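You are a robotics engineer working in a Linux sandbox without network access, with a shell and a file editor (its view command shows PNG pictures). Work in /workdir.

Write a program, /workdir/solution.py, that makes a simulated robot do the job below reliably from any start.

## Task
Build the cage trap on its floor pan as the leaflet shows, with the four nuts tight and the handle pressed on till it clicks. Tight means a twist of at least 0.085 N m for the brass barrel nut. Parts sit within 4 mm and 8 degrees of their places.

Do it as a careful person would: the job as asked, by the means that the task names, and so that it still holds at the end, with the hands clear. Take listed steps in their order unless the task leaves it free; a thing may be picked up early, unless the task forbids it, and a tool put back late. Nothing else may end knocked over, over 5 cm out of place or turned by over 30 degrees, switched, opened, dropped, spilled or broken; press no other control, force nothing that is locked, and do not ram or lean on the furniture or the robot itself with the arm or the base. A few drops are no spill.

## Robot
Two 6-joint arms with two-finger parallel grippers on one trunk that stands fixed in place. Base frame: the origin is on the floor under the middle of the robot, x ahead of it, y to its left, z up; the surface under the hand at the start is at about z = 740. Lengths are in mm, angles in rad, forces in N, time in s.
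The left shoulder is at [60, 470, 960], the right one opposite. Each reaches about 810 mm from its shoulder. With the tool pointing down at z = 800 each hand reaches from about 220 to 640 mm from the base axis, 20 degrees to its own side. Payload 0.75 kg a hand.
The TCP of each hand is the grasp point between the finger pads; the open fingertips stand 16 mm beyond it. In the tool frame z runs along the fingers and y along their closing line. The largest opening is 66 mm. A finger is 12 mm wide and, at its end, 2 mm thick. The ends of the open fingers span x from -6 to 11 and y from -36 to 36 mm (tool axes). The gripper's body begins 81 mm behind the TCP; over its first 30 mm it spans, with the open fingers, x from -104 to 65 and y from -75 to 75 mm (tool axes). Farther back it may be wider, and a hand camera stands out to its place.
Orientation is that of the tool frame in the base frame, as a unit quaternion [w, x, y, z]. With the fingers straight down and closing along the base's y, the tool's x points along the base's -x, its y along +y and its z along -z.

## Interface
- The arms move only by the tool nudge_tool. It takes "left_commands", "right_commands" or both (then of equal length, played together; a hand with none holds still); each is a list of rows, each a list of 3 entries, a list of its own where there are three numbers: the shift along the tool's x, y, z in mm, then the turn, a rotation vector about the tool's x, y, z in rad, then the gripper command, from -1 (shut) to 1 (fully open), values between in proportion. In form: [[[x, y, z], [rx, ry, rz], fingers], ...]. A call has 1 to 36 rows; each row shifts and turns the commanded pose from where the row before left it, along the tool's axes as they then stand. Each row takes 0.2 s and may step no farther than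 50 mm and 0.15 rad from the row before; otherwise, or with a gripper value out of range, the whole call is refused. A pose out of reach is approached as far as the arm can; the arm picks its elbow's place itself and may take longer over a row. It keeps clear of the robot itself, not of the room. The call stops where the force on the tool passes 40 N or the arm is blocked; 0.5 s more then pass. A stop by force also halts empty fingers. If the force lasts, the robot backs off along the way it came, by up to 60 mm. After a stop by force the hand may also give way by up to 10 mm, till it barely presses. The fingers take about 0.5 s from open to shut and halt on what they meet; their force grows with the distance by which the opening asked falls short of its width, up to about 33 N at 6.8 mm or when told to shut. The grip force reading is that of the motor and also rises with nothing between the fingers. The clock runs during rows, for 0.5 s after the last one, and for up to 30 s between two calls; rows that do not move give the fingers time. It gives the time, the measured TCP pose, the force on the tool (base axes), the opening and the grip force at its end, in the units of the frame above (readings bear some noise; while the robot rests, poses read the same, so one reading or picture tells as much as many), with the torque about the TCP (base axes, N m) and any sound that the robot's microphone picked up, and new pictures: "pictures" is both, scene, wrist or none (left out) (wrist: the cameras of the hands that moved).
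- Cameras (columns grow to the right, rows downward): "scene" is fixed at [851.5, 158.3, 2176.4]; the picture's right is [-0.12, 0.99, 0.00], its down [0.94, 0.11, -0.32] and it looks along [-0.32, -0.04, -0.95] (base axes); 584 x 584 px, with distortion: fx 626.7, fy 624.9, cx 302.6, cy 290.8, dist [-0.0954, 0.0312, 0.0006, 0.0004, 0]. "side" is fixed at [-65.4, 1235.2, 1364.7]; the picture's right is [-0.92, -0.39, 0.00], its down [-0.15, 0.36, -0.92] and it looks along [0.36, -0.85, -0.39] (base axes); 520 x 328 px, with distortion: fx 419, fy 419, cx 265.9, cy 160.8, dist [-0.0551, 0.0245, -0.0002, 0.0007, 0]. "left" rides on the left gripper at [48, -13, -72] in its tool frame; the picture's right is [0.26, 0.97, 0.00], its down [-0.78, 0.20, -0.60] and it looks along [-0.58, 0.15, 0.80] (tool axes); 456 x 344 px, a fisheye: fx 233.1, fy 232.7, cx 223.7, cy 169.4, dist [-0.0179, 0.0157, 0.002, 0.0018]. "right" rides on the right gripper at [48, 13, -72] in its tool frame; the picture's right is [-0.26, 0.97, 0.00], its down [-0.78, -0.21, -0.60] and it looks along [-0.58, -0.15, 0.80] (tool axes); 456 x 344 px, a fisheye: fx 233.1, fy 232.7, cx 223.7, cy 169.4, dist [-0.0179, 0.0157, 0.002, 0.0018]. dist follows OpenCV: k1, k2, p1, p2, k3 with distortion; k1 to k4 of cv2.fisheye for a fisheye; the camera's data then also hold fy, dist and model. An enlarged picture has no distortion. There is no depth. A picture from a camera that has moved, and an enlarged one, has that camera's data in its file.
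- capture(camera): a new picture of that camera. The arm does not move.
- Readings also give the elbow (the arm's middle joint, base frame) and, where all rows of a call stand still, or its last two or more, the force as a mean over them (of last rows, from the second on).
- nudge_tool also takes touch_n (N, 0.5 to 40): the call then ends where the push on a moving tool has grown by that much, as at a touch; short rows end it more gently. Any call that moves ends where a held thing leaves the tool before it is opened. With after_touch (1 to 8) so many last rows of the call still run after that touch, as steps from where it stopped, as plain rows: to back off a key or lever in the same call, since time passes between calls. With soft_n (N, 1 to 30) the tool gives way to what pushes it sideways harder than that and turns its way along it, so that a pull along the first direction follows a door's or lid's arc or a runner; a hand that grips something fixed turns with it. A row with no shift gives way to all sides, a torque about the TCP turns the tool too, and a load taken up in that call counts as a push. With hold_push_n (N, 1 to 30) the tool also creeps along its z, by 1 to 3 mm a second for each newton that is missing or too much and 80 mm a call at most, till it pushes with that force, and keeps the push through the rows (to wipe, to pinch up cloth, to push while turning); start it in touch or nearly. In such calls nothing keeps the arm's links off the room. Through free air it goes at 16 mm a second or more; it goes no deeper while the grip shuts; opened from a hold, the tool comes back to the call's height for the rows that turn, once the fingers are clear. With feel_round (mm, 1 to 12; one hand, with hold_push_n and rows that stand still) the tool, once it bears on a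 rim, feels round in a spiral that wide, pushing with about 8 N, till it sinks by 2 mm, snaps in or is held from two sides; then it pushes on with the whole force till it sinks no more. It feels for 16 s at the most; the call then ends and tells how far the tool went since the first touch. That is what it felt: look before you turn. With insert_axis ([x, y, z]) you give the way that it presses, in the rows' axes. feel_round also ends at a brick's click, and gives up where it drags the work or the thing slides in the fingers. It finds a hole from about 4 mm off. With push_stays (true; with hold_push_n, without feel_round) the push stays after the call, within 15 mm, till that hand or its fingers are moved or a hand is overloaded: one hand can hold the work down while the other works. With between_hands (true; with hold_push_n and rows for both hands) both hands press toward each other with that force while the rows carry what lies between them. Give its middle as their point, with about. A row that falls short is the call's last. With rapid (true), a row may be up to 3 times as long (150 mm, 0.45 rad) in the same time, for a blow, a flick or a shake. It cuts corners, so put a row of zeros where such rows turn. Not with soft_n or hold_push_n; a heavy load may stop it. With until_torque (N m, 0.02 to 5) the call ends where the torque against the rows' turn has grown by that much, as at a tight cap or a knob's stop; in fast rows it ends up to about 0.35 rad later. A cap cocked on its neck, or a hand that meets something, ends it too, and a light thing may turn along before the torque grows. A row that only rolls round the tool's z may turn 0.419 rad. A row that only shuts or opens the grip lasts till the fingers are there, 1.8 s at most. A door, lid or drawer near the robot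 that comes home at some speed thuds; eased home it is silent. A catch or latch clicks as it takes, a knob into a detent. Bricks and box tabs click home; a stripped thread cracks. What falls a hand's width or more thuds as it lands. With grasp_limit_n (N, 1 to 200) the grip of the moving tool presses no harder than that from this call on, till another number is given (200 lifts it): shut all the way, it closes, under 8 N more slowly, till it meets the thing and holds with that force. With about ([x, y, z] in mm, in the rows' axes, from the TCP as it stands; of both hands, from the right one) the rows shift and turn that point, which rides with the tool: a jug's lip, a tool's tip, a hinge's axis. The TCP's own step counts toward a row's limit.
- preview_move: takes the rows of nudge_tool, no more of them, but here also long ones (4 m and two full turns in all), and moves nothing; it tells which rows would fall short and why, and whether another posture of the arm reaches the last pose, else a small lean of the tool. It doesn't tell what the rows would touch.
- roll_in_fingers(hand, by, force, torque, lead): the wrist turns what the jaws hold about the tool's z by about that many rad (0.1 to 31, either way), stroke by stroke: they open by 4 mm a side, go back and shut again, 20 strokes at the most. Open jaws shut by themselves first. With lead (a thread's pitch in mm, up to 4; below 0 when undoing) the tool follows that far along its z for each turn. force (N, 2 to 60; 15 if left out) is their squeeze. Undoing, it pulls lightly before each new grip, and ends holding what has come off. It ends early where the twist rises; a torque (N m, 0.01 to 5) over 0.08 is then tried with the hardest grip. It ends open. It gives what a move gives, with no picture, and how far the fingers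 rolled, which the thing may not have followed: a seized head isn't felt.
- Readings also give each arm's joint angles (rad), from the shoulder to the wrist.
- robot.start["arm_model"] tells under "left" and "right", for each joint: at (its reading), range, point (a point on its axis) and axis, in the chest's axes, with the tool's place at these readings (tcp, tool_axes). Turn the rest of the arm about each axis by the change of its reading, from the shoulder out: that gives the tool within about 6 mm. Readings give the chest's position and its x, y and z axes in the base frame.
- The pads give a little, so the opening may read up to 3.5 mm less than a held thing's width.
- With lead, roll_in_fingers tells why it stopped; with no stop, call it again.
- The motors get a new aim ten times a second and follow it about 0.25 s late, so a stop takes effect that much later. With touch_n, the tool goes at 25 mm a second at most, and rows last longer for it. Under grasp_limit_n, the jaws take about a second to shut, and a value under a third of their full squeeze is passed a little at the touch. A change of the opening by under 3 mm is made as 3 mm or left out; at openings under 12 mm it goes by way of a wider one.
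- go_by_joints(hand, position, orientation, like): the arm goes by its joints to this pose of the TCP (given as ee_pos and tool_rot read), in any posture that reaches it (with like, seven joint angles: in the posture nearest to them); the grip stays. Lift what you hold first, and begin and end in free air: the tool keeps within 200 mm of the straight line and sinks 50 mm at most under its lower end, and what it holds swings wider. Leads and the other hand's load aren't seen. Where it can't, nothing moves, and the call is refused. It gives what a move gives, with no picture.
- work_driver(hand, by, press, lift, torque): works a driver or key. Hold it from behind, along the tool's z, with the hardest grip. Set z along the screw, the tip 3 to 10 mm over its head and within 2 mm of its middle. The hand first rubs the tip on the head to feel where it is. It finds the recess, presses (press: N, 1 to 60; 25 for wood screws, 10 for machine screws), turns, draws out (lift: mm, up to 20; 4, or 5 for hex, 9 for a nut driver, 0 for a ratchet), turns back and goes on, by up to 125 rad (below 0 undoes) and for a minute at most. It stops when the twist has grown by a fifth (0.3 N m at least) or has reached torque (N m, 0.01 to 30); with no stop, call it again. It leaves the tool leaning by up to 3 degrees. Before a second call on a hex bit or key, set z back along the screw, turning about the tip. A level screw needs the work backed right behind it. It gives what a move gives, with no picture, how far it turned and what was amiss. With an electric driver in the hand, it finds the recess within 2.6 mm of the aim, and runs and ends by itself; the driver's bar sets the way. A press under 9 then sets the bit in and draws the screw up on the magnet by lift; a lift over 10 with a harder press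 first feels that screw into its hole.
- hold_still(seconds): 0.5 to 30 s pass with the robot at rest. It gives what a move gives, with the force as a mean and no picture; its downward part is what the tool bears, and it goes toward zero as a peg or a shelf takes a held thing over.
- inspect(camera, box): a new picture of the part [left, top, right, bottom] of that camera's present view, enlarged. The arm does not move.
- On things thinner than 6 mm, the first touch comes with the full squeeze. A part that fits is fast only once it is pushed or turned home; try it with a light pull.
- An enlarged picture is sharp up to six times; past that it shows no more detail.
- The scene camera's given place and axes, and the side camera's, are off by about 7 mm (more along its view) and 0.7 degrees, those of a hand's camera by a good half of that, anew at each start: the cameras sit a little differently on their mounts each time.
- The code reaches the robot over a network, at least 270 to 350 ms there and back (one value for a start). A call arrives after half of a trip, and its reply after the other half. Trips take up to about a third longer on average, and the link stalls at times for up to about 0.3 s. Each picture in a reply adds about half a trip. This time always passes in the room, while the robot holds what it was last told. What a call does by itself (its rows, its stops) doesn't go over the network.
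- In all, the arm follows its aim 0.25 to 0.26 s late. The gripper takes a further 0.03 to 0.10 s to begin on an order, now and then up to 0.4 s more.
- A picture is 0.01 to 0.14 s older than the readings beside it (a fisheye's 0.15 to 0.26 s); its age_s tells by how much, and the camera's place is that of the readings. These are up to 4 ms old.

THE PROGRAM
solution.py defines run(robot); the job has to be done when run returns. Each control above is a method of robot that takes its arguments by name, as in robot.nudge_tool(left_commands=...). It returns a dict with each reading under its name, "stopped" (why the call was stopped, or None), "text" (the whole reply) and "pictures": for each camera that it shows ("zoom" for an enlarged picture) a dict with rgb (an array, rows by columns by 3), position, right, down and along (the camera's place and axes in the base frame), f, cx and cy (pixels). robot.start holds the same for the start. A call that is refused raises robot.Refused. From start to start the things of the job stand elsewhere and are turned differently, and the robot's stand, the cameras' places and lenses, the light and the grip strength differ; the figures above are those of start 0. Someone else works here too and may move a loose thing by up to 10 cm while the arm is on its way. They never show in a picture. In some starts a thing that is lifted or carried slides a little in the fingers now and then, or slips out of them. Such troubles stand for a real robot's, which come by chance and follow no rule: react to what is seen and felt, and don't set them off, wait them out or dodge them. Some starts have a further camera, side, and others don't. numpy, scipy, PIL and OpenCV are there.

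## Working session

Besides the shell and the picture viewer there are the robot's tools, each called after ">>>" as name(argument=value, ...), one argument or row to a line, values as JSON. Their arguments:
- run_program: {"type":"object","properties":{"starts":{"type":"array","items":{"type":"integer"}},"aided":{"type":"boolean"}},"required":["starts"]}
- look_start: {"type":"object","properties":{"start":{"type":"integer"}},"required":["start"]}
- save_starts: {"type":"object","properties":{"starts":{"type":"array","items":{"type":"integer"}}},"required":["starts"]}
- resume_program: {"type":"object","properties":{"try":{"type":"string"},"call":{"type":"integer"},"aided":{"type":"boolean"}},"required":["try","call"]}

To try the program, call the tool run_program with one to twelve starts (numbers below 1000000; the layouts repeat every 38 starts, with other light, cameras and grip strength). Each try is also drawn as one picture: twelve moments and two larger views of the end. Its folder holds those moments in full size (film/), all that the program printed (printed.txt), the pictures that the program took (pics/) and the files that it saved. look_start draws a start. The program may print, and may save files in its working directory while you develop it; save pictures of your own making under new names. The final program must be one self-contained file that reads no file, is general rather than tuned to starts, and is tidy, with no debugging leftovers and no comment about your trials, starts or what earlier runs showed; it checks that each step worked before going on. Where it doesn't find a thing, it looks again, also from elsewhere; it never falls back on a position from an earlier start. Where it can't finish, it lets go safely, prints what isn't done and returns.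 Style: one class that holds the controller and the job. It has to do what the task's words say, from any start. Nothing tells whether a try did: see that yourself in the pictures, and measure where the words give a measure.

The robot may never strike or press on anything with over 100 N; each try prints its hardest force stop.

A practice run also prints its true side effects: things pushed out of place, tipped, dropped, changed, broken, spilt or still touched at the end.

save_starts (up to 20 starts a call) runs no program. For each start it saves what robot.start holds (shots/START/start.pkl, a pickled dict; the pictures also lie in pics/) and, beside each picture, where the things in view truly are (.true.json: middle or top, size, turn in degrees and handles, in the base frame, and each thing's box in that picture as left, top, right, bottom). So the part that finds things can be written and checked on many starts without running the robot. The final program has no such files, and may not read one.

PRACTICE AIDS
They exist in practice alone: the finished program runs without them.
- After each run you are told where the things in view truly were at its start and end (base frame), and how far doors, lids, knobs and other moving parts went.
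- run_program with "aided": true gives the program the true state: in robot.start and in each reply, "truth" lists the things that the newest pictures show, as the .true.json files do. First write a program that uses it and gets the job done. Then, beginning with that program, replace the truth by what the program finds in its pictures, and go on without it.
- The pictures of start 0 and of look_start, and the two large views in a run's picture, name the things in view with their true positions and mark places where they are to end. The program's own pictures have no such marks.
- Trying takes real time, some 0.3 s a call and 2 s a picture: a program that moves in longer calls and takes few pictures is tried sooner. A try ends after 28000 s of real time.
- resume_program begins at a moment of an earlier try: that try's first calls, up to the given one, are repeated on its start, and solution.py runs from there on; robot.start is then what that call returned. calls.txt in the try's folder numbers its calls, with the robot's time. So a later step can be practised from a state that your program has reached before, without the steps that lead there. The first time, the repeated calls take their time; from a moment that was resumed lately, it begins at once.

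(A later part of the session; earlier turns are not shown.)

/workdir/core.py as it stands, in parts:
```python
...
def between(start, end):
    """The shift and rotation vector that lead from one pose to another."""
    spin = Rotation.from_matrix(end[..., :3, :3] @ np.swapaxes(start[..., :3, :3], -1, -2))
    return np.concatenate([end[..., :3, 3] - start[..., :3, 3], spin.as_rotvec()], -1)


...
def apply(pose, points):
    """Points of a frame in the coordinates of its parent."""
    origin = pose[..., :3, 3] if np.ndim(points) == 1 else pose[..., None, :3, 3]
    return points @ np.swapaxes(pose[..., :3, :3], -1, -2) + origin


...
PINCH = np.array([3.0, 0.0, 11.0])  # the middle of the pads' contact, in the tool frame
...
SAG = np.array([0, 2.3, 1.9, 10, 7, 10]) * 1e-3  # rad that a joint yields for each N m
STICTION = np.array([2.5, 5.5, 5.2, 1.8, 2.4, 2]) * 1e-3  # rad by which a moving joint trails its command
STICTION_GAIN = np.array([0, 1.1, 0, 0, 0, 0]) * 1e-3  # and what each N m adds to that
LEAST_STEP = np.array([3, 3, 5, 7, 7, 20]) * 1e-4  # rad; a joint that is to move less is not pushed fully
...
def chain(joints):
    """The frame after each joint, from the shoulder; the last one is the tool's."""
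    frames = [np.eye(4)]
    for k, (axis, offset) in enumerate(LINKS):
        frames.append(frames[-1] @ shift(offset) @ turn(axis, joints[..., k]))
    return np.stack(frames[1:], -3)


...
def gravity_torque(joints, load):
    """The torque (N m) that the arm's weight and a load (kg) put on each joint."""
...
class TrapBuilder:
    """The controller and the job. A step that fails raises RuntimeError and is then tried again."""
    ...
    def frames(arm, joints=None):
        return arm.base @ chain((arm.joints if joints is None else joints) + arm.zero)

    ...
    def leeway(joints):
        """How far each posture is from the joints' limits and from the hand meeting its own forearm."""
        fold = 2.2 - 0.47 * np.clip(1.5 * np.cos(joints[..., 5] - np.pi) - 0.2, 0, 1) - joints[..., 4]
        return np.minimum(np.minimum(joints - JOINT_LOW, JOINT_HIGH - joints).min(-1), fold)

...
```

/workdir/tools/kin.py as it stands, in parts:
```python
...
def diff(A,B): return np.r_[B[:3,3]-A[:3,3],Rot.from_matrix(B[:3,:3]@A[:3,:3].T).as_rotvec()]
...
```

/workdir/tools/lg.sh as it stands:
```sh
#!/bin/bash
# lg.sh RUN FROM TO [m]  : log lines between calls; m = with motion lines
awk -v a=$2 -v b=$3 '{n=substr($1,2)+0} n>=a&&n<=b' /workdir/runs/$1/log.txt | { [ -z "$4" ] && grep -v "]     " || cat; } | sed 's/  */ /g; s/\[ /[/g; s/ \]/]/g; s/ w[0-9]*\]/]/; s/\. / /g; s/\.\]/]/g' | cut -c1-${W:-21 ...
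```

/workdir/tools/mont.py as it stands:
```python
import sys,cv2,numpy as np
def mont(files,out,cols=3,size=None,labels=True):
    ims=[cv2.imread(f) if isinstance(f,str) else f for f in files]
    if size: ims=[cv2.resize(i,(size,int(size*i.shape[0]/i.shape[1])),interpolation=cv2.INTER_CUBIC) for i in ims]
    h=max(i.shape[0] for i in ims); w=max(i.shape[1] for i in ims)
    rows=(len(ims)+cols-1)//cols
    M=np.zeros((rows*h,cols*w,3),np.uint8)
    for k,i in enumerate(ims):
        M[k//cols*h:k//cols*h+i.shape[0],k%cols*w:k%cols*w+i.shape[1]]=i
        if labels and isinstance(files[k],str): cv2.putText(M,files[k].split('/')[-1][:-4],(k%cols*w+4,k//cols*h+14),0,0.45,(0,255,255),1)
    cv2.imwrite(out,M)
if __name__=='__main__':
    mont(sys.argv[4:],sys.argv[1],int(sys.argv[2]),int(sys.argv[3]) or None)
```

View /tmp/m.png

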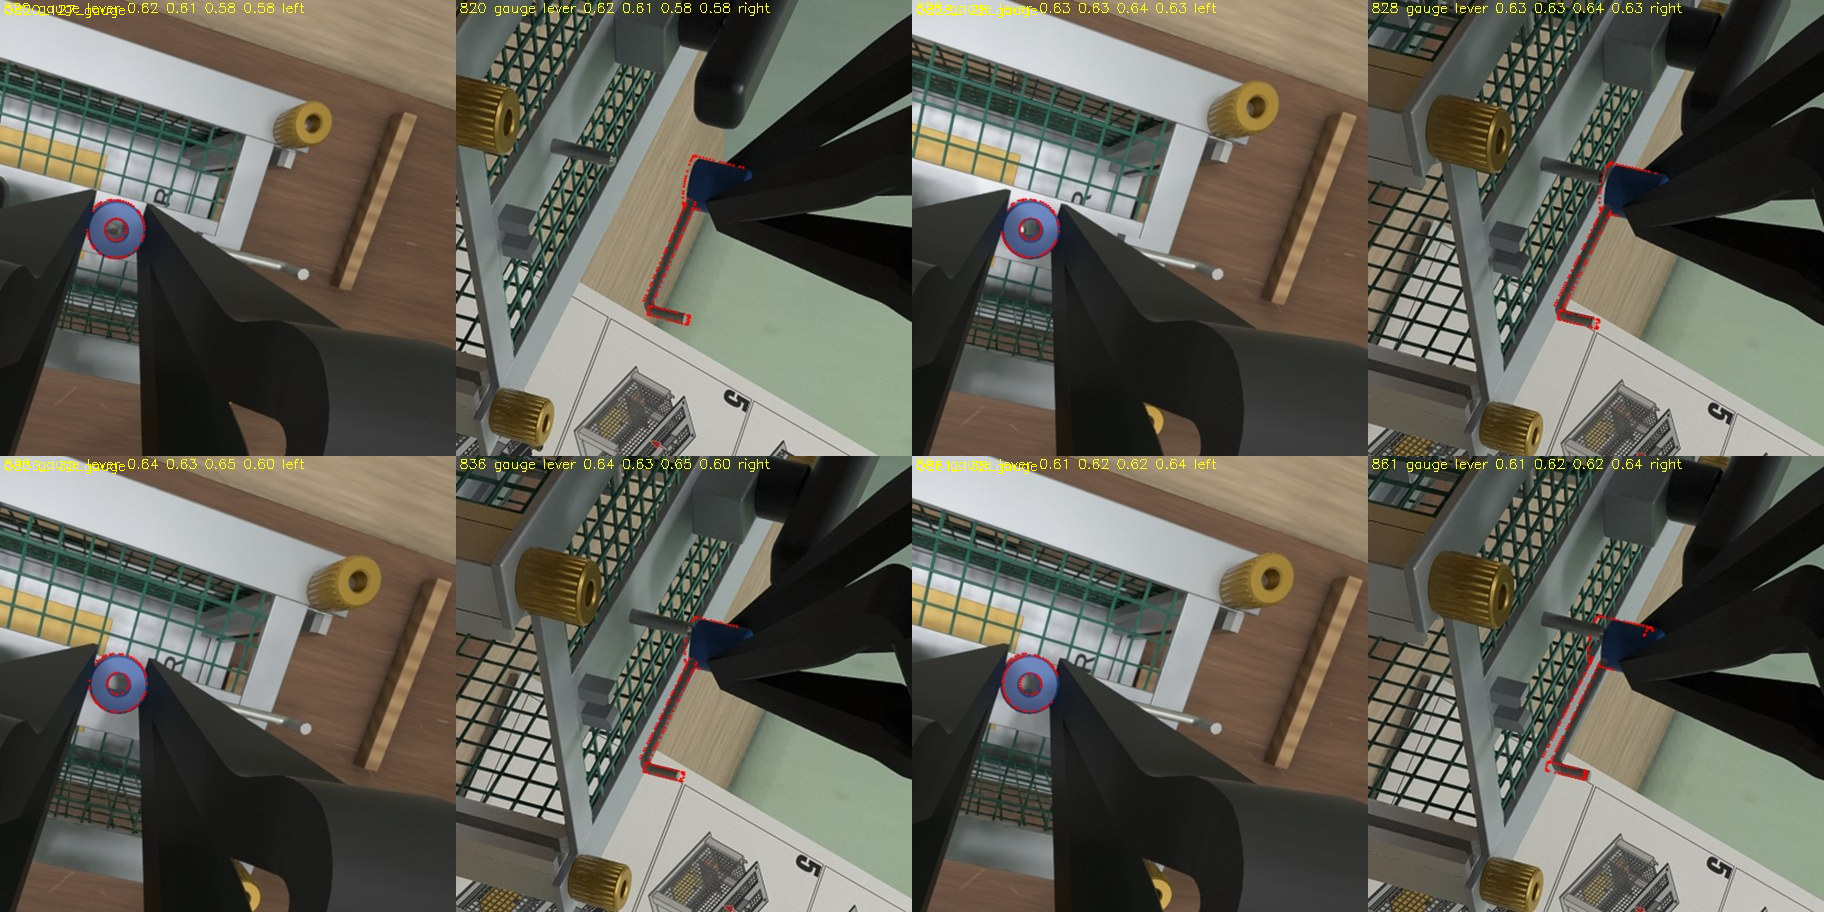

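```bash
cd /workdir && cat > tools/drift.py <<'EOF'
import sys, pickle, numpy as np
sys.path.insert(0, '/workdir')
from core import *
np.set_printoptions(precision=1, suppress=True, linewidth=200)
def load(run, name='mov'):
    f = open(f'/workdir/runs/{run}/{name}.pkl', 'rb'); out = []
    while True:
        try: out.append(pickle.load(f))
        except Exception: return out
if __name__ == '__main__':
    M = load(sys.argv[1])
    for arm in ('left', 'right'):
        rows = []
        for m in M:
            if m['arm'] != arm or m['k'].get('touching'): continue
            P = m['postures']; t = gravity_torque(P[-1], m['mass'])
            h = np.clip(np.diff(P, axis=0, prepend=[m['q0']]) / LEAST_STEP, -1, 1)[-1]
            exp = m['c'] + SAG * t - h * (STICTION + STICTION_GAIN * abs(t))
            rows.append(np.r_[m['n'], between(chain(exp)[-1], chain(m['q'])[-1]) * [1, 1, 1, 1e3, 1e3, 1e3]])
        rows = np.array(rows); print(arm)
        for b in np.array_split(rows, max(1, len(rows) // 8)): print(int(b[0, 0]), int(b[-1, 0]), np.median(b[:, 1:], 0), b[:, 1:4].std(0))
EOF
OMP_NUM_THREADS=1 python3 tools/drift.py 019_start1; grep -v "inspect" runs/019_start1/replies.txt | awk 'NF>3' | cut -c1-200 | head -30
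```

```text
left
4 20 [ 0.2 -0.5 -0.5 -0.2 -2.2 -1. ] [1.2 0.9 1.5]
22 101 [ 0.1  0.   0.2 -0.7 -1.6 -1.9] [0.4 0.6 0.7]
103 119 [ 0.2  0.7  0.1  1.7 -0.   2.2] [1.1 0.6 0.8]
120 139 [ 0.2 -0.3  0.2  1.8 -0.  -0.4] [1.1 1.1 1.5]
140 164 [ 1.3 -0.5  1.  -2.2 -1.2  0.9] [1.  0.6 2.1]
174 224 [ 0.4 -0.2  0.1  0.3 -3.2  0.6] [1.  0.8 1.1]
226 273 [ 0.5 -0.1 -1.5  1.8 -2.6  0.5] [0.9 1.  1. ]
285 327 [ 0.2 -0.2 -0.1  2.6 -1.8  1.1] [0.7 0.9 1.3]
330 357 [-0.1 -1.1 -0.2  1.1 -1.2  1.4] [1.  0.6 0.7]
358 393 [-0.2 -0.6 -1.7  3.2  3.2  1.1] [0.9 1.2 1.3]
394 417 [ 1.  -0.5 -3.9  6.3  4.1  2.8] [0.8 1.4 2.1]
420 442 [ 1.  -1.   0.   1.3 -2.2  0.9] [0.6 0.6 0.8]
447 495 [ 1.4 -1.2  0.1 -4.  -6.2 -4.3] [0.6 0.7 1.7]
496 525 [ 1.  -0.2 -0.8 -2.7 -0.9 -4.3] [1.2 1.6 2.5]
526 545 [ 4.   3.8  0.3 -2.7  0.8  0.9] [0.9 0.8 0.8]
554 629 [ 3.5  3.2  0.8 -1.7  2.3  1.7] [1.5 1.4 2.1]
633 649 [ 3.6  3.7  0.4 -1.3  2.1  0.6] [1.  0.6 1.2]
652 669 [ 4.8  3.1  1.6 -7.9 -2.  -2.1] [0.7 0.5 0.6]
678 786 [ 4.4  3.5  0.6 -3.6  1.2  0.6] [1.  0.6 1.7]
790 813 [ 3.8  3.8  1.3 -4.1  2.8  1.5] [1.1 0.8 1.1]
814 847 [ 3.9  3.5  1.1 -4.2  0.7  0.7] [0.8 0.7 2.6]
850 881 [ 4.2  3.4  1.3 -4.2 -3.2 -0.2] [2.1 1.5 5.6]
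882 908 [ 4.4  3.9 -0.  -3.4 -1.   2.9] [1.  2.3 4.8]
909 943 [ 3.6  3.4  1.6 -1.   0.3  0.3] [0.6 0.8 1.2]
963 986 [ 4.4  4.   1.7 -3.1  2.2  1.8] [1.  0.6 2.8]
994 1043 [ 4.2  3.5  0.9 -2.7  0.   1.1] [0.9 0.7 1. ]
1046 1061 [ 2.5  4.2 -0.4 -0.4  3.6  0.5] [1.  1.5 4.8]
1064 1102 [ 3.3  3.4  0.2 -0.3  4.9 -0.2] [0.8 1.  2.5]
1105 1127 [ 3.2  3.9  1.5 -0.5  1.6  0.8] [0.6 0.7 1.6]
right
23 39 [-0.8 -0.4  0.3 -0.2 -0.3  0.7] [1.  1.1 1.2]
41 170 [ 0.4 -0.1 -0.3 -2.3  1.5 -0.3] [0.7 1.2 1. ]
173 218 [-0.4 -0.   0.1 -0.4 -1.6  2.5] [1.  0.8 0.7]
220 276 [ 0.8 -0.5  0.4 -2.2 -2.  -1.2] [1.5 1.  1.1]
278 312 [ 0.5 -0.2  0.3 -1.4 -1.6 -0.2] [0.5 0.7 1.2]
336 397 [-0.3  0.1 -0.1 -4.4 -2.2  2.3] [0.7 0.6 0.9]
399 475 [-0.6  0.3  0.6 -2.9  0.9  0.8] [1.1 0.9 1.4]
476 492 [ 0.2  0.3  0.6 -1.4 -2.5  1.3] [1.  0.9 1. ]
606 630 [-0.2 -0.6  0.3 -1.4 -0.9 -0.9] [1.1 0.5 1.6]
681 735 [ 0.1 -0.6  0.4 -1.4 -1.2  1.1] [0.8 1.1 0.5]
738 772 [-1.4 -1.2 -1.8 -2.7 -1.1 -3.8] [1.  0.5 0.5]
773 809 [-2.8 -1.  -0.8 -2.9  0.8 -4.2] [0.6 0.8 1.1]
818 1128 [-3.6 -0.3 -1.  -1.9  2.4 -1.6] [0.6 0.4 1.2]
4 nudge_tool t=11.7 left joints allow a turn about the tool's z of: [2.618, -3.491]
6 nudge_tool t=17.0 left joints allow a turn about the tool's z of: [0.349, -5.585]
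8 nudge_tool t=25.5 left joints allow a turn about the tool's z of: [5.236, -0.698]
10 nudge_tool t=28.3 left joints allow a turn about the tool's z of: [4.887, -1.047]
12 nudge_tool t=33.3 left joints allow a turn about the tool's z of: [3.665, -2.269]
14 nudge_tool t=36.9 left joints allow a turn about the tool's z of: [2.443, -3.491]
16 nudge_tool t=39.1 left joints allow a turn about the tool's z of: [2.618, -3.316]
18 nudge_tool t=43.5 left joints allow a turn about the tool's z of: [1.571, -4.363]
20 nudge_tool t=46.8 left joints allow a turn about the tool's z of: [2.443, -3.491]
22 nudge_tool t=52.1 left joints allow a turn about the tool's z of: [1.047, -5.061]
23 nudge_tool t=57.2 right joints allow a turn about the tool's z of: [2.967, -2.967]
25 nudge_tool t=62.5 right joints allow a turn about the tool's z of: [5.061, -1.047]
27 nudge_tool t=66.0 right joints allow a turn about the tool's z of: [5.236, -0.873]
29 nudge_tool t=69.8 right joints allow a turn about the tool's z of: [5.236, -0.698]
31 nudge_tool t=77.8 right joints allow a turn about the tool's z of: [1.396, -4.538]
33 nudge_tool t=82.5 right joints allow a turn about the tool's z of: [2.094, -3.84]
35 nudge_tool t=85.2 right joints allow a turn about the tool's z of: [1.396, -4.538]
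37 nudge_tool t=88.0 right joints allow a turn about the tool's z of: [0.524, -5.411]
39 nudge_tool t=90.5 right joints allow a turn about the tool's z of: [1.047, -4.887]
41 nudge_tool t=94.6 right joints allow a turn about the tool's z of: [4.189, -1.745]
84 nudge_tool t=138.8 left joints allow a turn about the tool's z of: [0.349, -5.585]
86 nudge_tool t=141.2 left joints allow a turn about the tool's z of: [0.524, -5.585]
87 nudge_tool t=142.9 left joints allow a turn about the tool's z of: [0.524, -5.585]
88 nudge_tool t=144.2 left joints allow a turn about the tool's z of: [0.524, -5.585]
89 nudge_tool t=145.7 left joints allow a turn about the tool's z of: [0.349, -5.585]
90 nudge_tool t=149.9 left joints allow a turn about the tool's z of: [0.524, -5.411]
91 nudge_tool t=153.2 right joints allow a turn about the tool's z of: [3.84, -2.094]
94 nudge_tool t=156.6 left joints allow a turn about the tool's z of: [0.524, -5.411]
95 nudge_tool t=157.9 left joints allow a turn about the tool's z of: [0.524, -5.411]
96 nudge_tool t=159.2 left joints allow a turn about the tool's z of: [0.524, -5.411]
```

```bash
cd /workdir && cat > /tmp/d2.py <<'EOF'
import sys; sys.path.insert(0,'/workdir/tools')
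from drift import *
M = load(sys.argv[1]); a,b=int(sys.argv[2]),int(sys.argv[3])
for m in M:
    if not a<=m['n']<=b: continue
    P = m['postures']; t = gravity_torque(P[-1], m['mass'])
    h = np.clip(np.diff(P, axis=0, prepend=[m['q0']]) / LEAST_STEP, -1, 1)[-1]
    exp = m['c'] + SAG * t - h * (STICTION + STICTION_GAIN * abs(t))
    print(m['n'], m['arm'][0], m['who'], len(P), m['k'], between(chain(exp)[-1], chain(m['q'])[-1]) * [1, 1, 1, 1e3, 1e3, 1e3], 'lee %.2f'%TrapBuilder.leeway(P).min(), 'qmin', np.round(P.min(0)*100), np.round(P.max(0)*100))
EOF
OMP_NUM_THREADS=1 python3 /tmp/d2.py 019_start1 492 530; grep -v "inspect" runs/019_start1/replies.txt | grep -v "joints allow[^|]*$" | awk 'NF>3' | cut -c1-260 | head -20;  grep -v "inspect" runs/019_start1/replies.txt | grep "|" | cut -c1-260 | head
```

```text
492 r traverse 8 {'rest': True} [-1.7 -1.5 -0.6 -4.3  1.   1.3] lee 0.15 qmin [   8.  -11.  132.    7.  127. -283.] [  17.   64.  186.  120.  138. -141.]
495 l glide 4 {} [ 0.4 -1.2 -2.3 -3.8 -2.7 -5.1] lee 0.09 qmin [ -89.  107.   49.   64.  105. -103.] [ -89.  108.   54.   66.  109. -100.]
496 l settle 1 {} [ 0.5 -0.4 -3.1  1.3 -2.4 -5.5] lee 0.13 qmin [ -89.  108.   54.   66.  105. -103.] [ -89.  108.   54.   66.  105. -103.]
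497 l settle 1 {} [ 1.1 -1.4  5.4 -9.4 -7.2 -1.2] lee 0.13 qmin [ -89.  108.   54.   66.  105. -103.] [ -89.  108.   54.   66.  105. -103.]
498 l settle 1 {} [ 0.  -1.5  1.8 -7.9 -2.3 -3.7] lee 0.13 qmin [ -89.  108.   54.   66.  105. -103.] [ -89.  108.   54.   66.  105. -103.]
499 l settle 1 {} [ 1.5  0.  -1.9 -1.  -4.3 -4. ] lee 0.13 qmin [ -89.  108.   54.   66.  105. -103.] [ -89.  108.   54.   66.  105. -103.]
506 l spin 216 {'grasp_limit_n': 8} [ -0.   -1.6  -0.6  -2.7   0.5 -12.4] lee 0.13 qmin [ -89.   85.   55.  -64.   55. -104.] [-59. 108.  98.  66. 105. 100.]
515 l spin 216 {'grasp_limit_n': 8} [ 0.8  0.4 -1.  -2.8  4.3 -8.5] lee 0.13 qmin [ -89.   86.   55.  -64.   55. -104.] [-59. 108.  99.  66. 105. 100.]
522 l spin 162 {'grasp_limit_n': 8} [ 2.3  2.  -1.3 -4.4  3.8 -4.7] lee 0.13 qmin [ -89.   86.   55.  -64.   54. -104.] [-59. 108.  99.  66. 104. 100.]
525 l settle 1 {} [ 3.8  3.1 -0.6  0.9  1.5  4.1] lee 0.13 qmin [ -89.  108.   55.   66.  104. -104.] [ -89.  108.   55.   66.  104. -104.]
526 l settle 1 {} [ 3.5  2.7  0.7 -7.9  0.8  5.4] lee 0.13 qmin [ -89.  108.   55.   66.  104. -104.] [ -89.  108.   55.   66.  104. -104.]
528 l wring 1 {'touching': True} [ 2.4  1.4  0.7 -6.2  2.7  7.3] lee 0.22 qmin [-87.  99.  72.  63.  90. -97.] [-87.  99.  72.  63.  90. -97.]
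529 l wring 1 {'touching': True} [ 1.9  0.9  0.8 -6.  -3.4  0.3] lee 0.27 qmin [-85.  94.  83.  58.  78. -86.] [-85.  94.  83.  58.  78. -86.]
530 l wring 1 {'touching': True} [ 1.2  0.4  0.8 -2.   1.6  1.1] lee 0.31 qmin [-82.  90.  91.  49.  68. -70.] [-82.  90.  91.  49.  68. -70.]
804 nudge_tool t=1678.8 left joints allow a turn about the tool's z of: [4.887, -1.047] | heard: snap
804 nudge_tool t=1678.8 left joints allow a turn about the tool's z of: [4.887, -1.047] | heard: snap
```

```bash
cd /workdir && OMP_NUM_THREADS=1 python3 /tmp/d2.py 019_start1 685 775 | grep -v wring.1 | cut -c1-150; sed -n 516,524p runs/019_start1/calls.txt | cut -c1-200; grep go_by runs/019_start*/replies.txt | cut -c1-100 | head -20
```

```text
715 r traverse 9 {'rest': True} [ 0.1 -0.1  0.2 -3.8  1.3  5.6] lee 0.59 qmin [  20.  -12.  157.    0.   84. -133.] [  48.   59.  189.   43.  136. -12
717 r glide 3 {} [-1.3 -0.6  0.5 -0.6  0.2  4. ] lee 0.55 qmin [  49.   60.  156.   44.   80. -133.] [  50.   64.  157.   45.   83. -133.]
718 r glide 4 {} [-1.3 -1.7  0.2  0.7 -1.3  2.8] lee 0.51 qmin [  51.   65.  154.   45.   76. -134.] [  52.   70.  156.   46.   79. -134.]
720 r glide 3 {'touching': True} [-0.1 -0.4  1.1 -0.3  0.8  0.3] lee 0.51 qmin [  52.   67.  154.   45.   76. -134.] [  52.   69.  154.   46.   78. -1
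721 r traverse 10 {'rest': True} [ 0.2 -0.6  1.2 -1.6  0.3 -0.3] lee 0.47 qmin [  55.   68.   87.   -7.   82. -120.] [ 88.  74. 148.  41. 114.  14.]
722 l traverse 14 {'rest': True} [ 3.8  2.7 -0.4 -2.7  2.4  0.8] lee 0.47 qmin [-33.   2.  87. -80. 147. 115.] [ 46.  66. 168.  -3. 164. 195.]
725 r glide 3 {} [ 0.9 -0.3  0.7 -1.4 -1.1 -2.1] lee 0.46 qmin [87. 74. 99. -7. 99. 14.] [ 87.  75. 100.  -6. 102.  14.]
726 r glide 2 {'touching': True} [ 1.6  1.   4.1  5.5 -6.  -2.8] lee 0.46 qmin [ 87.  75. 101.  -6.  98.  14.] [ 87.  75. 102.  -6.  98.  14.]
729 r feel_round 13 {'touching': True} [-1.   0.7  1.   3.2  2.   1.2] lee 0.45 qmin [ 87.  74. 101.  -9.  96.   9.] [ 88.  76. 103.  -4.  98.  21.]
730 r glide 2 {'touching': True} [-0.2  0.9  2.1  0.5 -2.6  2.7] lee 0.46 qmin [ 87.  75. 103.  -6.  96.  14.] [ 87.  75. 103.  -6.  96.  14.]
732 r glide 5 {'rest': True} [-0.2  2.1  1.3  2.7 -2.3 -0.4] lee 0.48 qmin [ 88.  63. 104.  -7.  97.  14.] [ 88.  73. 108.  -7. 103.  14.]
735 r traverse 7 {'rest': True} [ 0.1 -0.8 -0.2 -1.4 -2.5 -5. ] lee 0.09 qmin [  70.   68.   49.   -0.  108. -127.] [ 86. 101. 101.  48. 148.  -2.]
738 r glide 4 {} [ 0.9 -0.  -0.6 -1.1 -3.1  1.9] lee 0.11 qmin [  71.  100.   51.   48.  146. -129.] [  71.  104.   53.   48.  146. -128.]
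744 r spin 182 {'grasp_limit_n': 8} [-0.6 -1.3 -1.5 -1.9 -2.2 -3.3] lee 0.11 qmin [  71.   67.   51.  -54.   73. -129.] [103. 104. 121.  48. 146. 138.
747 r settle 1 {} [-0.2 -1.1 -1.8 -3.6  1.  -3. ] lee 0.12 qmin [  71.  104.   52.   48.  145. -129.] [  71.  104.   52.   48.  145. -129.]
753 r spin 182 {'grasp_limit_n': 8} [-1.2 -1.3 -2.1 -2.9 -1.2 -9.5] lee 0.12 qmin [  71.   68.   52.  -54.   73. -130.] [103. 104. 121.  48. 145. 139.
756 r settle 1 {} [-1.6 -0.9 -1.8 -3.1 -2.7 -8.7] lee 0.12 qmin [  71.  104.   52.   48.  144. -130.] [  71.  104.   52.   48.  144. -130.]
760 r spin 104 {'grasp_limit_n': 8} [-2.1 -1.2 -2.2 -2.5  0.5 -4.4] lee 0.13 qmin [  71.   68.   53.  -54.   72. -130.] [103. 104. 122.  48. 144. 139.
763 r settle 1 {} [-2.  -1.3 -2.4 -0.7 -1.1 -0.8] lee 0.13 qmin [  71.  104.   53.   48.  144. -130.] [  71.  104.   53.   48.  144. -130.]
772 r wring 7 {} [-2.1 -1.8 -1.3 -7.4  0.  -4.4] lee 0.13 qmin [  71.   73.   53.   32.   86. -130.] [ 78. 104. 112.  48. 144. -68.]
773 r glide 4 {} [-1.8 -0.9 -0.8 -5.1  0.5 -5.2] lee 0.09 qmin [  71.  101.   49.   47.  144. -129.] [  71.  102.   55.   47.  149. -126.]
774 r traverse 17 {'rest': True} [-1.9  0.5 -0.5 -2.7 -0.  -5.4] lee 0.10 qmin [  58.   18.   50.    3.   75. -123.] [ 71.  96. 229.  47. 149. 221.]
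516 1069.5 s inspect
517 1070.1 s inspect
518 1080.7 s nudge_tool
519 1090.8 s nudge_tool
520 1100.7 s nudge_tool
521 1111.2 s nudge_tool
522 1120.6 s nudge_tool
523 1121.0 s inspect
524 1121.6 s inspect
runs/019_start0/replies.txt:1 go_by_joints t=2.8 
runs/019_start0/replies.txt:2 go_by_joints t=5.7 
runs/019_start0/replies.txt:142 go_by_joints t=266.5 stops so far: 1
runs/019_start0/replies.txt:144 go_by_joints t=271.4 stops so far: 2
runs/019_start1/replies.txt:1 go_by_joints t=3.0 
runs/019_start1/replies.txt:2 go_by_joints t=6.2 
runs/019_start13/replies.txt:1 go_by_joints t=3.3 
runs/019_start13/replies.txt:2 go_by_joints t=5.8 
runs/019_start13/replies.txt:174 go_by_joints t=324.1 
runs/019_start13/replies.txt:359 go_by_joints t=678.2 stops so far: 1, the hardest at 40 N
runs/019_start7/replies.txt:1 go_by_joints t=3.2 
runs/019_start7/replies.txt:2 go_by_joints t=5.8 
```

```bash
cd /workdir && for s in 0 7 13; do OMP_NUM_THREADS=1 python3 tools/drift.py 019_start$s | cut -c1-40 | paste - - - ; done; grep -B1 go_by runs/019_start13/replies.txt | cut -c1-200 | tail -4
```

```text
left	4 20 [-0.4 -0.2 -0.4  0.3  1.6  0.1] [0.	22 88 [-0.4  0.6 -0.3  1.6 -0.1 -0.5] [0
91 110 [-0.4  0.9 -0.8 -0.3  0.7  0.3] [	111 132 [ 0.3  0.8 -0.4 -1.  -1.1 -2. ] 	133 184 [ 3.4  1.9  1.1  0.  -5.5  5.2] 
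186 235 [-1.  -1.7  0.4 -1.4 -2.7 -1. ] 	236 246 [-2.1 -2.8  0.6 -3.5 -0.8 -2.4] 	247 257 [-2.7 -3.5  0.4 -2.9  0.1 -3.6] 
260 271 [-0.4 -0.6 -0.1  0.5  0.2  0.4] 	272 282 [-2.3 -4.8  1.1 -3.8 -1.5 -1.8] 	283 293 [-1.4 -2.3  0.6 -2.4 -1.  -1.7] 
294 303 [-2.  -3.4  0.2 -4.2 -1.  -0.6] 	right	23 304 [-0.6  0.2  1.   0.4 -1.8 -0.4] [
left	4 22 [ 0.1 -0.5 -1.2  0.1  0.9  1. ] [1.	78 99 [-0.5 -0.1 -1.6  5.1  4.7 -2.4] [7
100 185 [ 0.6 -0.  -0.7  3.1  1.4  2.2] 	195 248 [ 0.1 -0.4 -0.8  1.7  3.4 -1.9] 	right
23 39 [-0.2  0.6 -0.3 -1.3  0.2 -0. ] [0	41 112 [ 1.4 -1.2  0.8  1.6 -2.5 -1.1] [	113 123 [ 0.1 -1.5 -0.2  1.8  2.7 -3.2] 
124 132 [  7.7  -6.2   0.7  13.7 -14.3  	136 156 [ 0.  -2.1  0.7 -0.1  2.9 -1.8] 	159 181 [ 10.3  -8.9   1.5   2.8  -0.  -
184 247 [-0.1 -1.   0.1 -1.   1.8  1.9] 		
left	4 20 [ 0.  -0.1  0.1 -1.8 -1.  -1.9] [1.	22 89 [-0.2  0.9  0.4  1.9 -1.1 -0.9] [1
97 118 [ 0.2  1.  -1.3  5.1 -1.5 -1.1] [	119 131 [ 1.5 -0.1  1.   1.  -3.  -1.5] 	135 221 [-0.7 -0.6  0.7  1.9 -0.6 -2.3] 
223 303 [-0.  -0.2 -4.7  0.4  9.4 -3.2] 	313 368 [-0.4 -0.  -3.3 -0.4  6.5 -2.5] 	right
23 39 [-0.4  0.6  0.8 -0.6 -0.4 -1.6] [0	41 105 [ 0.2 -0.5  0.2 -0.7 -1.1 -2.3] [	113 160 [-0.3 -0.4  0.  -4.2  1.7 -2.3] 
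163 214 [-0.1 -0.3  0.1 -1.7 -1.4 -2.2] 	217 254 [ 0.1  0.8 -0.4 -3.6  0.3  0.3] 	258 309 [ 0.1 -0.9  0.1 -2.7  0.4  4.3] 
312 355 [-0.3 -0.   0.3 -3.4 -0.2  1.8] 	357 369 [-0.2 -0.3 -0.  -1.1 -1.1 -2.6] 	
174 go_by_joints t=324.1 
--
358 nudge_tool t=677.1 right joints allow a turn about the tool's z of: [1.396, -4.712] | stops so far: 1, the hardest at 40 N | stopped in row 4 (right hand): the force on the tool passed its limit a
359 go_by_joints t=678.2 stops so far: 1, the hardest at 40 N
```

```bash
cd /workdir && d=runs/019_start1/dbg; python3 tools/mont.py /tmp/m.png 2 0 $d/0877_138* $d/1035_170* $d/1039_171* $d/1045_172*;  W=170 tools/lg.sh 019_start1 870 912;  W=170 tools/lg.sh 019_start1 1020 1045 
```

```text
[877 t1793] observe put lever True match 0.30 0.64 0.63 0.64 307 step [7.5 5.3 -0.4 -4.1 -32.4 23.9] at [7.5 -69.9 118.5] true [7 -70 119]
[877 t1793] RECOVER RuntimeError: the lever does not sit as it should
[877 t1793] PLAN lever left pinch [0 0 10] z [0.04 -0.5 -0.86] -> [0 -52 111] [-0 -0.5 -0.87] q [-0.58 0.84 0.93 -0.47 1.15 -2.01] drop 0 cost 1.62 room 0 cpu 0.03
[879 t1801] observe locate lever True match 0.70 0.69 0.70 0.69 200 step [0 0.1 -0 0.3 0 1.9] at [7.6 -69.8 118.5] true [7 -70 119]
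[884 t1809] shut left (14, 200) 12.2 32.8 F [-2 1.3 0.2] [-0.01 -0.08 0.01]
[888 t1812] observe gauge lever True match 0.41 0.41 0.40 0.40 334 step [0.7 1 3.4 -47.3 -0.2 -8] at [2.4 -65 140.9] true [11 -64 141]
[893 t1817] observe gauge lever True match 0.42 0.38 0.40 0.39 356 step [-0.2 -0.5 1.2 -94.7 1.5 -6.9] at [3.3 -74.7 139] true [12 -72 138]
[895 t1822] RECOVER RuntimeError: the lever has missed its way in
[895 t1822] PLAN lever left pinch [-0.31 -1.5 9.39] z [0.01 -0.47 -0.88] -> [-154.65 -101.54 0] [0.02 -0.37 -0.93] q [-0.9 0.75 1.45 -0.35 0.68 -2.28] drop 0 cost -8.48 r
[903 t1828] observe observe lever False match 0.25 0.27 0.27 0.28 592 step [0 0 0 0 0 0] at [-152.5 -122.6 22.1] true [-144 -119 19]
[903 t1828] observe gauge lever False match 0.25 0.27 0.27 0.28 592 step [0 0 0 0 0 0] at [-152.5 -122.6 22.1] true [-144 -119 19]
[903 t1828] RECOVER RuntimeError: the lever is not to be seen in the left hand
[903 t1828] PLAN lever left pinch [-0.31 -1.5 9.39] z [0.02 -0.38 -0.93] -> [0 -52 111] [0.01 -0.37 -0.93] q [-0.63 0.9 0.75 -0.31 1.29 -2.16] drop 0 cost 1.6 room -1 cpu
[907 t1838] observe gauge lever True match 0.39 0.39 0.39 0.38 377 step [-0 0.3 -1 9.8 6.6 7.8] at [4.2 -70.6 156.4] true [13 -68 155]
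[1023 t2003] observe gauge lever True match 0.40 0.40 0.39 0.40 363 step [0.5 -0.2 0.4 -15.2 -0.1 6.8] at [1.6 -75.9 136.4] true [10 -74 137]
[1027 t2009] observe gauge lever True match 0.38 0.38 0.36 0.40 357 step [0.2 -0.1 1.1 -34.7 2.7 4.2] at [0.8 -75.8 136] true [9 -74 136]
[1031 t2016] observe gauge lever True match 0.37 0.39 0.37 0.37 361 step [0.3 -0.1 0.8 -2.7 2.2 0.8] at [1.4 -75.4 134.2] true [10 -73 134]
[1035 t2022] observe gauge lever True match 0.39 0.40 0.39 0.40 369 step [0.3 0.1 0.2 -25.5 1 -6] at [1.5 -75.7 131.1] true [10 -73 130]
[1039 t2029] observe gauge lever True match 0.39 0.37 0.37 0.42 357 step [-0.1 0.1 0.1 -2.1 -1 -12.6] at [0.6 -75 128.3] true [10 -73 128]
[1045 t2039] observe put lever True match 0.40 0.40 0.38 0.41 363 step [1.1 1 0.1 -1.6 2.5 -2.7] at [1.1 -74.1 118.9] true [10 -72 119]
[1045 t2039] saved lever
[1045 t2039] ===== shutter [0 -110 7]
[1045 t2039] PLAN shutter left pinch [-11 0 122] z [0.79 0 -0.61] -> [0 -110 7] [0.79 0 -0.61] q [-1.02 0.87 1.01 0.99 0.98 -1.51] drop 0 cost 2.06 room 0 cpu 0.03
```

View /tmp/m.png

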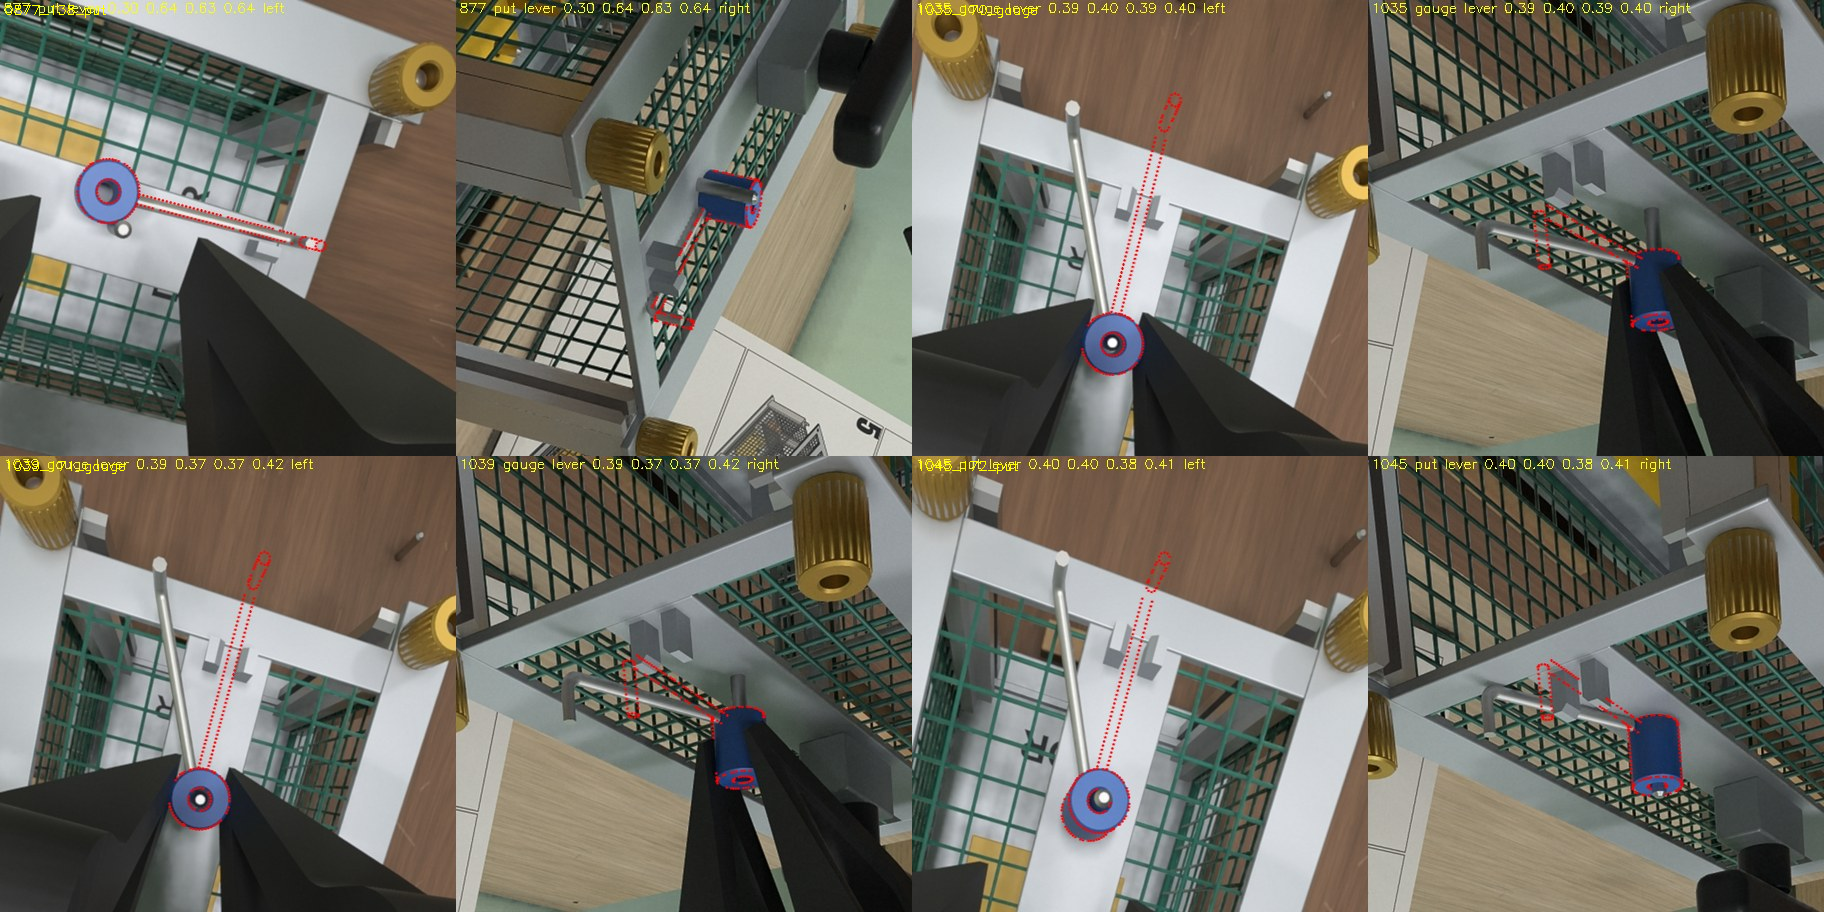

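```bash
cd /workdir && W=180 tools/lg.sh 019_start7 42 101 m | grep -v "register" | cut -c1-190 | tail -42; ls runs/019_start7/dbg | awk -F_ '$1>=75 && $1<=130' | tr '\n' ' '
```

```text
[77 t91] part bait cup (array([-65.69, -160.38, 0.44]), array([-0.02, 0.03, 1]))
[77 t91] part nut (array([-121.08, -267.73, -0.01]), array([0., 0., 1]))
[77 t91] part nut (array([-130.04, -374.83, -0.07]), array([0., 0., 1]))
[77 t91] part nut (array([-49.13, -338.85, 0.03]), array([0., 0., 1]))
[77 t91] part nut (array([-73.13, -436.87, 0.14]), array([0., 0., 1]))
[77 t91] part handle (array([-152.92, -167.86, -0.09]), array([-0., -0., 1]))
[77 t91] part lever (array([-190.96, -69.92, -0.1]), array([0., -0., 1]))
[77 t91] ===== treadle [0 -7.5 3]
[77 t91] PLAN treadle left pinch [-7 41 12.5] z [-0 0 -1] -> [0 -7.5 3] [-0 0 -1] q [-0.81 1.05 0.77 -0.04 1.3 2.34] drop 0 cost 1.82 room 0 cpu 0.08
[78 t136] l traverse<travel<take 13 at [-150.9 161.8 72.9] miss [1.1 -1.7 2.4 -5.1 -2.9 2] F [-0.3 0.3 2] [0.07 0.08 -0.02] o 23.2
[79 t136] observe locate treadle True match 0.83 0.83 0.83 0.84 286 step [0 0.4 -0.1 1 -0.6 -0] at [-145 122.9 19.9] true [-145 122 20]
[80 t139] l glide<take 4 at [-151.7 163.8 45.1] miss [0.3 -0 -0.3 -0.6 2.7 -1.5] F [1.2 -0.4 1.3] [0.04 0.06 0.01] o 23.2
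[81 t140] l glide<take 4 at [-151.6 163.9 20.8] miss [0.4 0 0.3 0.2 2.6 -2.8] F [-0.3 0.1 1] [0.03 0.02 0.01] o 23.2
[82 t142] shut left (3, 200) 2.0 30.1 F [1 0.4 6.4] [0.04 0.12 -0.02]
[83 t143] l glide 3 at [-153 165.2 42.4] miss [-1.2 1 -1.1 5.9 -0.7 3.8] F [0.4 0.6 -2.2] [-0.02 -0.07 0] o 2.0 part [-146.1 124.3 29.6]
[84 t147] l traverse<travel<put 12 at [-7.4 34.5 40.3] miss [-0.6 1 -1.3 4.3 3.6 3.9] F [-3.5 4.5 0] [-0.1 -0.05 -0.02] o 2.0 part [-0.5 -6.4 27.5]
[85 t150] r traverse<watch<put 11 at [58.6 -198.3 185.4] miss [-1.1 -1 -1.9 0.9 3.6 -0.8] F [-4.7 -1.1 -0.1] [-0.01 -0.06 -0.05] o 66.1
[87 t150] observe gauge treadle True match 0.77 0.78 0.78 0.77 505 step [-0.1 -0.3 0.1 -3.9 -1 0.2] at [-0.1 -6.8 39.5] true [0 -7 39]
[88 t153] l glide<offer<put 3 at [-6.9 34.3 28] miss [-0.6 1.1 -1.5 4.7 5.3 -2.9] F [-2 1.3 -0.1] [0 0.11 -0.01] o 2.0 part [-0.8 -6.3 15.3]
[89 t154] l settle<offer<put 1 at [-6.3 33.2 27.8] miss [0 0.1 -1.7 3.3 -1.7 -2.4] F [3.3 -3 -2.2] [0.03 0.01 -0.02] o 2.0 part [-0.1 -7.4 15.2]
[90 t156] l glide<lower<put 2 at [-6.2 32.9 21.9] miss [0.1 -0.3 0.2 -2.5 0.3 2.7] F [-1.7 1.3 0.8] [0.1 0.02 -0.01] o 2.0 part [0.3 -7.8 9.5]
[91 t157] l glide<lower<put 2 at [-6.6 33.5 15.5] miss [-0.3 0.3 -0.5 0.8 2.5 2.4] F [-3.5 5.7 2] [-0.13 -0.09 -0.01] o 2.0 part [-0.2 -7.1 2.9]
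[93 t160] l glide<back_off<put 5 at [-5.9 32.6 67.2] miss [-0.3 0.3 -2.1 0.8 2.2 -0.3] F [2.1 -1 -2.1] [-0.08 -0.05 0.01] o 13.0
[95 t160] observe put treadle True match 0.78 0.77 0.78 0.56 524 step [0.2 -0.6 0.4 -1.3 -2.8 1.1] at [0.2 -8.1 15.4] true [0 -8 15]
[95 t160] saved treadle
[95 t160] ===== bait cup [0 82 3]
[95 t160] PLAN bait cup left pinch [0 0 23] z [0.12 -0.8 -0.59] -> [0 82 3] [0.56 0.56 -0.61] q [-1.03 1.13 0.85 0.83 1.49 -2.03] drop 0 cost 3.8 room 0 cpu 1.54
[96 t169] l traverse<travel<take 18 at [-94.2 -125.9 36.5] miss [-22.3 -6.2 -16.2 20.6 18.1 -38.9] F [-3.1 -0.1 0.5] [-0.02 -0.17 0.06] o 52.9
[97 t169] observe locate bait cup True match 0.76 0.75 0.75 0.76 269 step [-0.1 -1.1 -0.1 0.6 3.4 -0.1] at [-66.1 -161.1 13.3] true [-66 -160 13]
[98 t171] l glide<take 4 at [-81.8 -142.8 33.5] miss [-12.7 -1.9 -4.5 11 19 -18.2] F [-16 22 9.2] [-0.43 -0.62 0.96] o 51.5
[99 t173] l glide<take 4 at [-79.6 -166.9 19.6] miss [-13.4 -6 -3.8 6.9 7.7 -21.5] F [-7.2 7.3 3.2] [-0.15 -0.32 0.38] o 52.7
[99 t173] RECOVER RuntimeError: the left hand is held up
[100 t175] l glide<back_off<recover<recover 5 at [-83.4 -127.3 49.1] miss [0.9 -0.3 -0.2 0.4 -0.6 2.5] F [3.5 -4.1 -2.4] [0.03 -0.05 0.04] o 53.6
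[100 t175] PLAN bait cup left pinch [0 0 23] z [0.11 -0.8 -0.59] -> [0 82 3] [0.56 0.56 -0.61] q [-1.03 1.13 0.85 0.83 1.49 -2.03] drop 0 cost 4.21 room 0 cpu 1.93
[101 t178] l traverse<travel<take 1 at [-70.2 -120.8 52.4] miss [1.7 0.1 -0.3 1.4 -2.4 1.9] F [2.8 -3.5 -3.7] [-0.01 0.01 -0.06] o 53.6
0079_022_locate.jpg 0087_023_gauge.jpg 0095_024_put.jpg 0097_025_locate.jpg 0102_026_locate.jpg 0105_027_locate.jpg 0110_028_locate.jpg 0115_029_locate.jpg 0120_030_locate.jpg 0125_031_locate.jpg 
```

```bash
cd /workdir && d=runs/019_start7/dbg; python3 tools/mont.py /tmp/m.png 3 0 $d/0097* $d/0102* $d/0105*; sed -n 96,99p runs/019_start7/replies.txt; cat > /tmp/d3.py <<'EOF'
import sys; sys.path.insert(0,'/workdir/tools')
from drift import *
np.set_printoptions(precision=2)
M = load('019_start7'); S=pickle.load(open('/workdir/runs/019_start7/state/0095_treadle.pkl','rb')); arm=S['arms'][0]
for m in M:
    if m['n'] in (96,98):
        print(m['n'],'q0',m['q0'],'q',m['q'],'c',m['c'])
        for p in m['postures']: T=TrapBuilder.frames(arm,p)[-1]; print(p, apply(T,PINCH).round(0), T[:3,2], T[:3,0])
EOF
OMP_NUM_THREADS=1 python3 /tmp/d3.py; ls runs/019_start7/film
```

```text
96 nudge_tool t=168.6 left joints allow a turn about the tool's z of: [1.222, -4.712]
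97 inspect t=168.6 3.01 times; it has an f, cx and cy of its own
98 nudge_tool t=171.2 left joints allow a turn about the tool's z of: [1.396, -4.538]
99 nudge_tool t=172.9 left joints allow a turn about the tool's z of: [1.571, -4.538]
96 q0 [-0.81  1.01  0.67 -0.05  1.44  2.34] q [-0.94  0.9   1.31 -1.42  0.39  1.72] c [-0.91  0.86  1.3  -1.43  0.38  1.71]
[-0.8   0.97  0.68 -0.04  1.54  2.33] [-15.  47.  87.] [-0.05  0.05 -1.  ] [ 1.    0.02 -0.05]
[-0.8   0.92  0.68 -0.03  1.68  2.31] [-31.  67. 118.] [-0.11  0.13 -0.99] [ 0.99  0.04 -0.1 ]
[-0.89  0.91  0.65 -0.    1.68  2.28] [-55.  35. 132.] [-0.04  0.12 -0.99] [ 1.   -0.02 -0.04]
[-0.97  0.9   0.62  0.03  1.67  2.26] [-81.   4. 147.] [ 0.02  0.1  -0.99] [ 1.   -0.07  0.01]
[-1.05  0.89  0.59  0.06  1.67  2.24] [-110.  -23.  162.] [ 0.07  0.08 -0.99] [ 0.99 -0.13  0.06]
[-1.13  0.88  0.56  0.09  1.66  2.21] [-141.  -49.  177.] [ 0.12  0.04 -0.99] [ 0.98 -0.18  0.11]
[-1.21  0.87  0.53  0.11  1.66  2.19] [-173.  -71.  193.] [ 0.16  0.   -0.99] [ 0.96 -0.22  0.16]
[-1.23  0.87  0.55  0.05  1.59  2.15] [-198.  -92.  187.] [ 0.12 -0.08 -0.99] [ 0.97 -0.22  0.13]
[-1.19  0.87  0.66 -0.16  1.42  2.09] [-208. -113.  158.] [-0.05 -0.2  -0.98] [ 0.99 -0.13 -0.02]
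[-1.15  0.87  0.75 -0.34  1.27  2.04] [-213. -130.  138.] [-0.17 -0.32 -0.93] [ 0.98 -0.01 -0.18]
[-1.11  0.87  0.84 -0.52  1.13  1.98] [-211. -143.  126.] [-0.25 -0.44 -0.86] [ 0.94  0.11 -0.33]
[-1.07  0.87  0.92 -0.68  0.99  1.94] [-202. -153.  117.] [-0.28 -0.55 -0.78] [ 0.85  0.24 -0.47]
[-1.04  0.87  1.   -0.83  0.87  1.89] [-186. -160.  109.] [-0.26 -0.65 -0.71] [ 0.73  0.35 -0.59]
[-1.01  0.87  1.08 -0.98  0.75  1.85] [-163. -160.  100.] [-0.21 -0.73 -0.65] [ 0.57  0.45 -0.69]
[-0.98  0.87  1.15 -1.12  0.63  1.8 ] [-137. -155.   89.] [-0.13 -0.79 -0.61] [ 0.38  0.52 -0.76]
[-0.95  0.87  1.22 -1.26  0.52  1.76] [-107. -143.   75.] [-0.02 -0.81 -0.58] [ 0.18  0.57 -0.8 ]
[-0.92  0.87  1.27 -1.37  0.43  1.73] [ -84. -129.   61.] [ 0.07 -0.81 -0.58] [ 0.02  0.58 -0.81]
[-0.91  0.87  1.3  -1.42  0.39  1.72] [ -72. -120.   53.] [ 0.12 -0.8  -0.59] [-0.07  0.58 -0.81]
98 q0 [-0.94  0.9   1.3  -1.41  0.39  1.71] q [-0.95  0.96  1.18 -1.32  0.39  1.58] c [-0.93  0.96  1.16 -1.33  0.38  1.6 ]
[-0.94  0.91  1.28 -1.4   0.39  1.69] [ -88. -129.   36.] [ 0.08 -0.79 -0.6 ] [-0.06  0.6  -0.8 ]
[-0.94  0.93  1.23 -1.37  0.39  1.65] [ -80. -134.   37.] [ 0.1 -0.8 -0.6] [-0.06  0.59 -0.8 ]
[-0.93  0.95  1.19 -1.34  0.38  1.62] [ -73. -139.   38.] [ 0.11 -0.8  -0.59] [-0.07  0.59 -0.81]
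[-0.93  0.96  1.17 -1.33  0.38  1.6 ] [ -69. -141.   38.] [ 0.11 -0.8  -0.59] [-0.07  0.58 -0.81]
00_0s.png
01_26s.png
02_48s.png
03_81s.png
04_102s.png
05_124s.png
06_169s.png
07_198s.png
08_250s.png
09_313s.png
10_369s.png
11_444s.png
```

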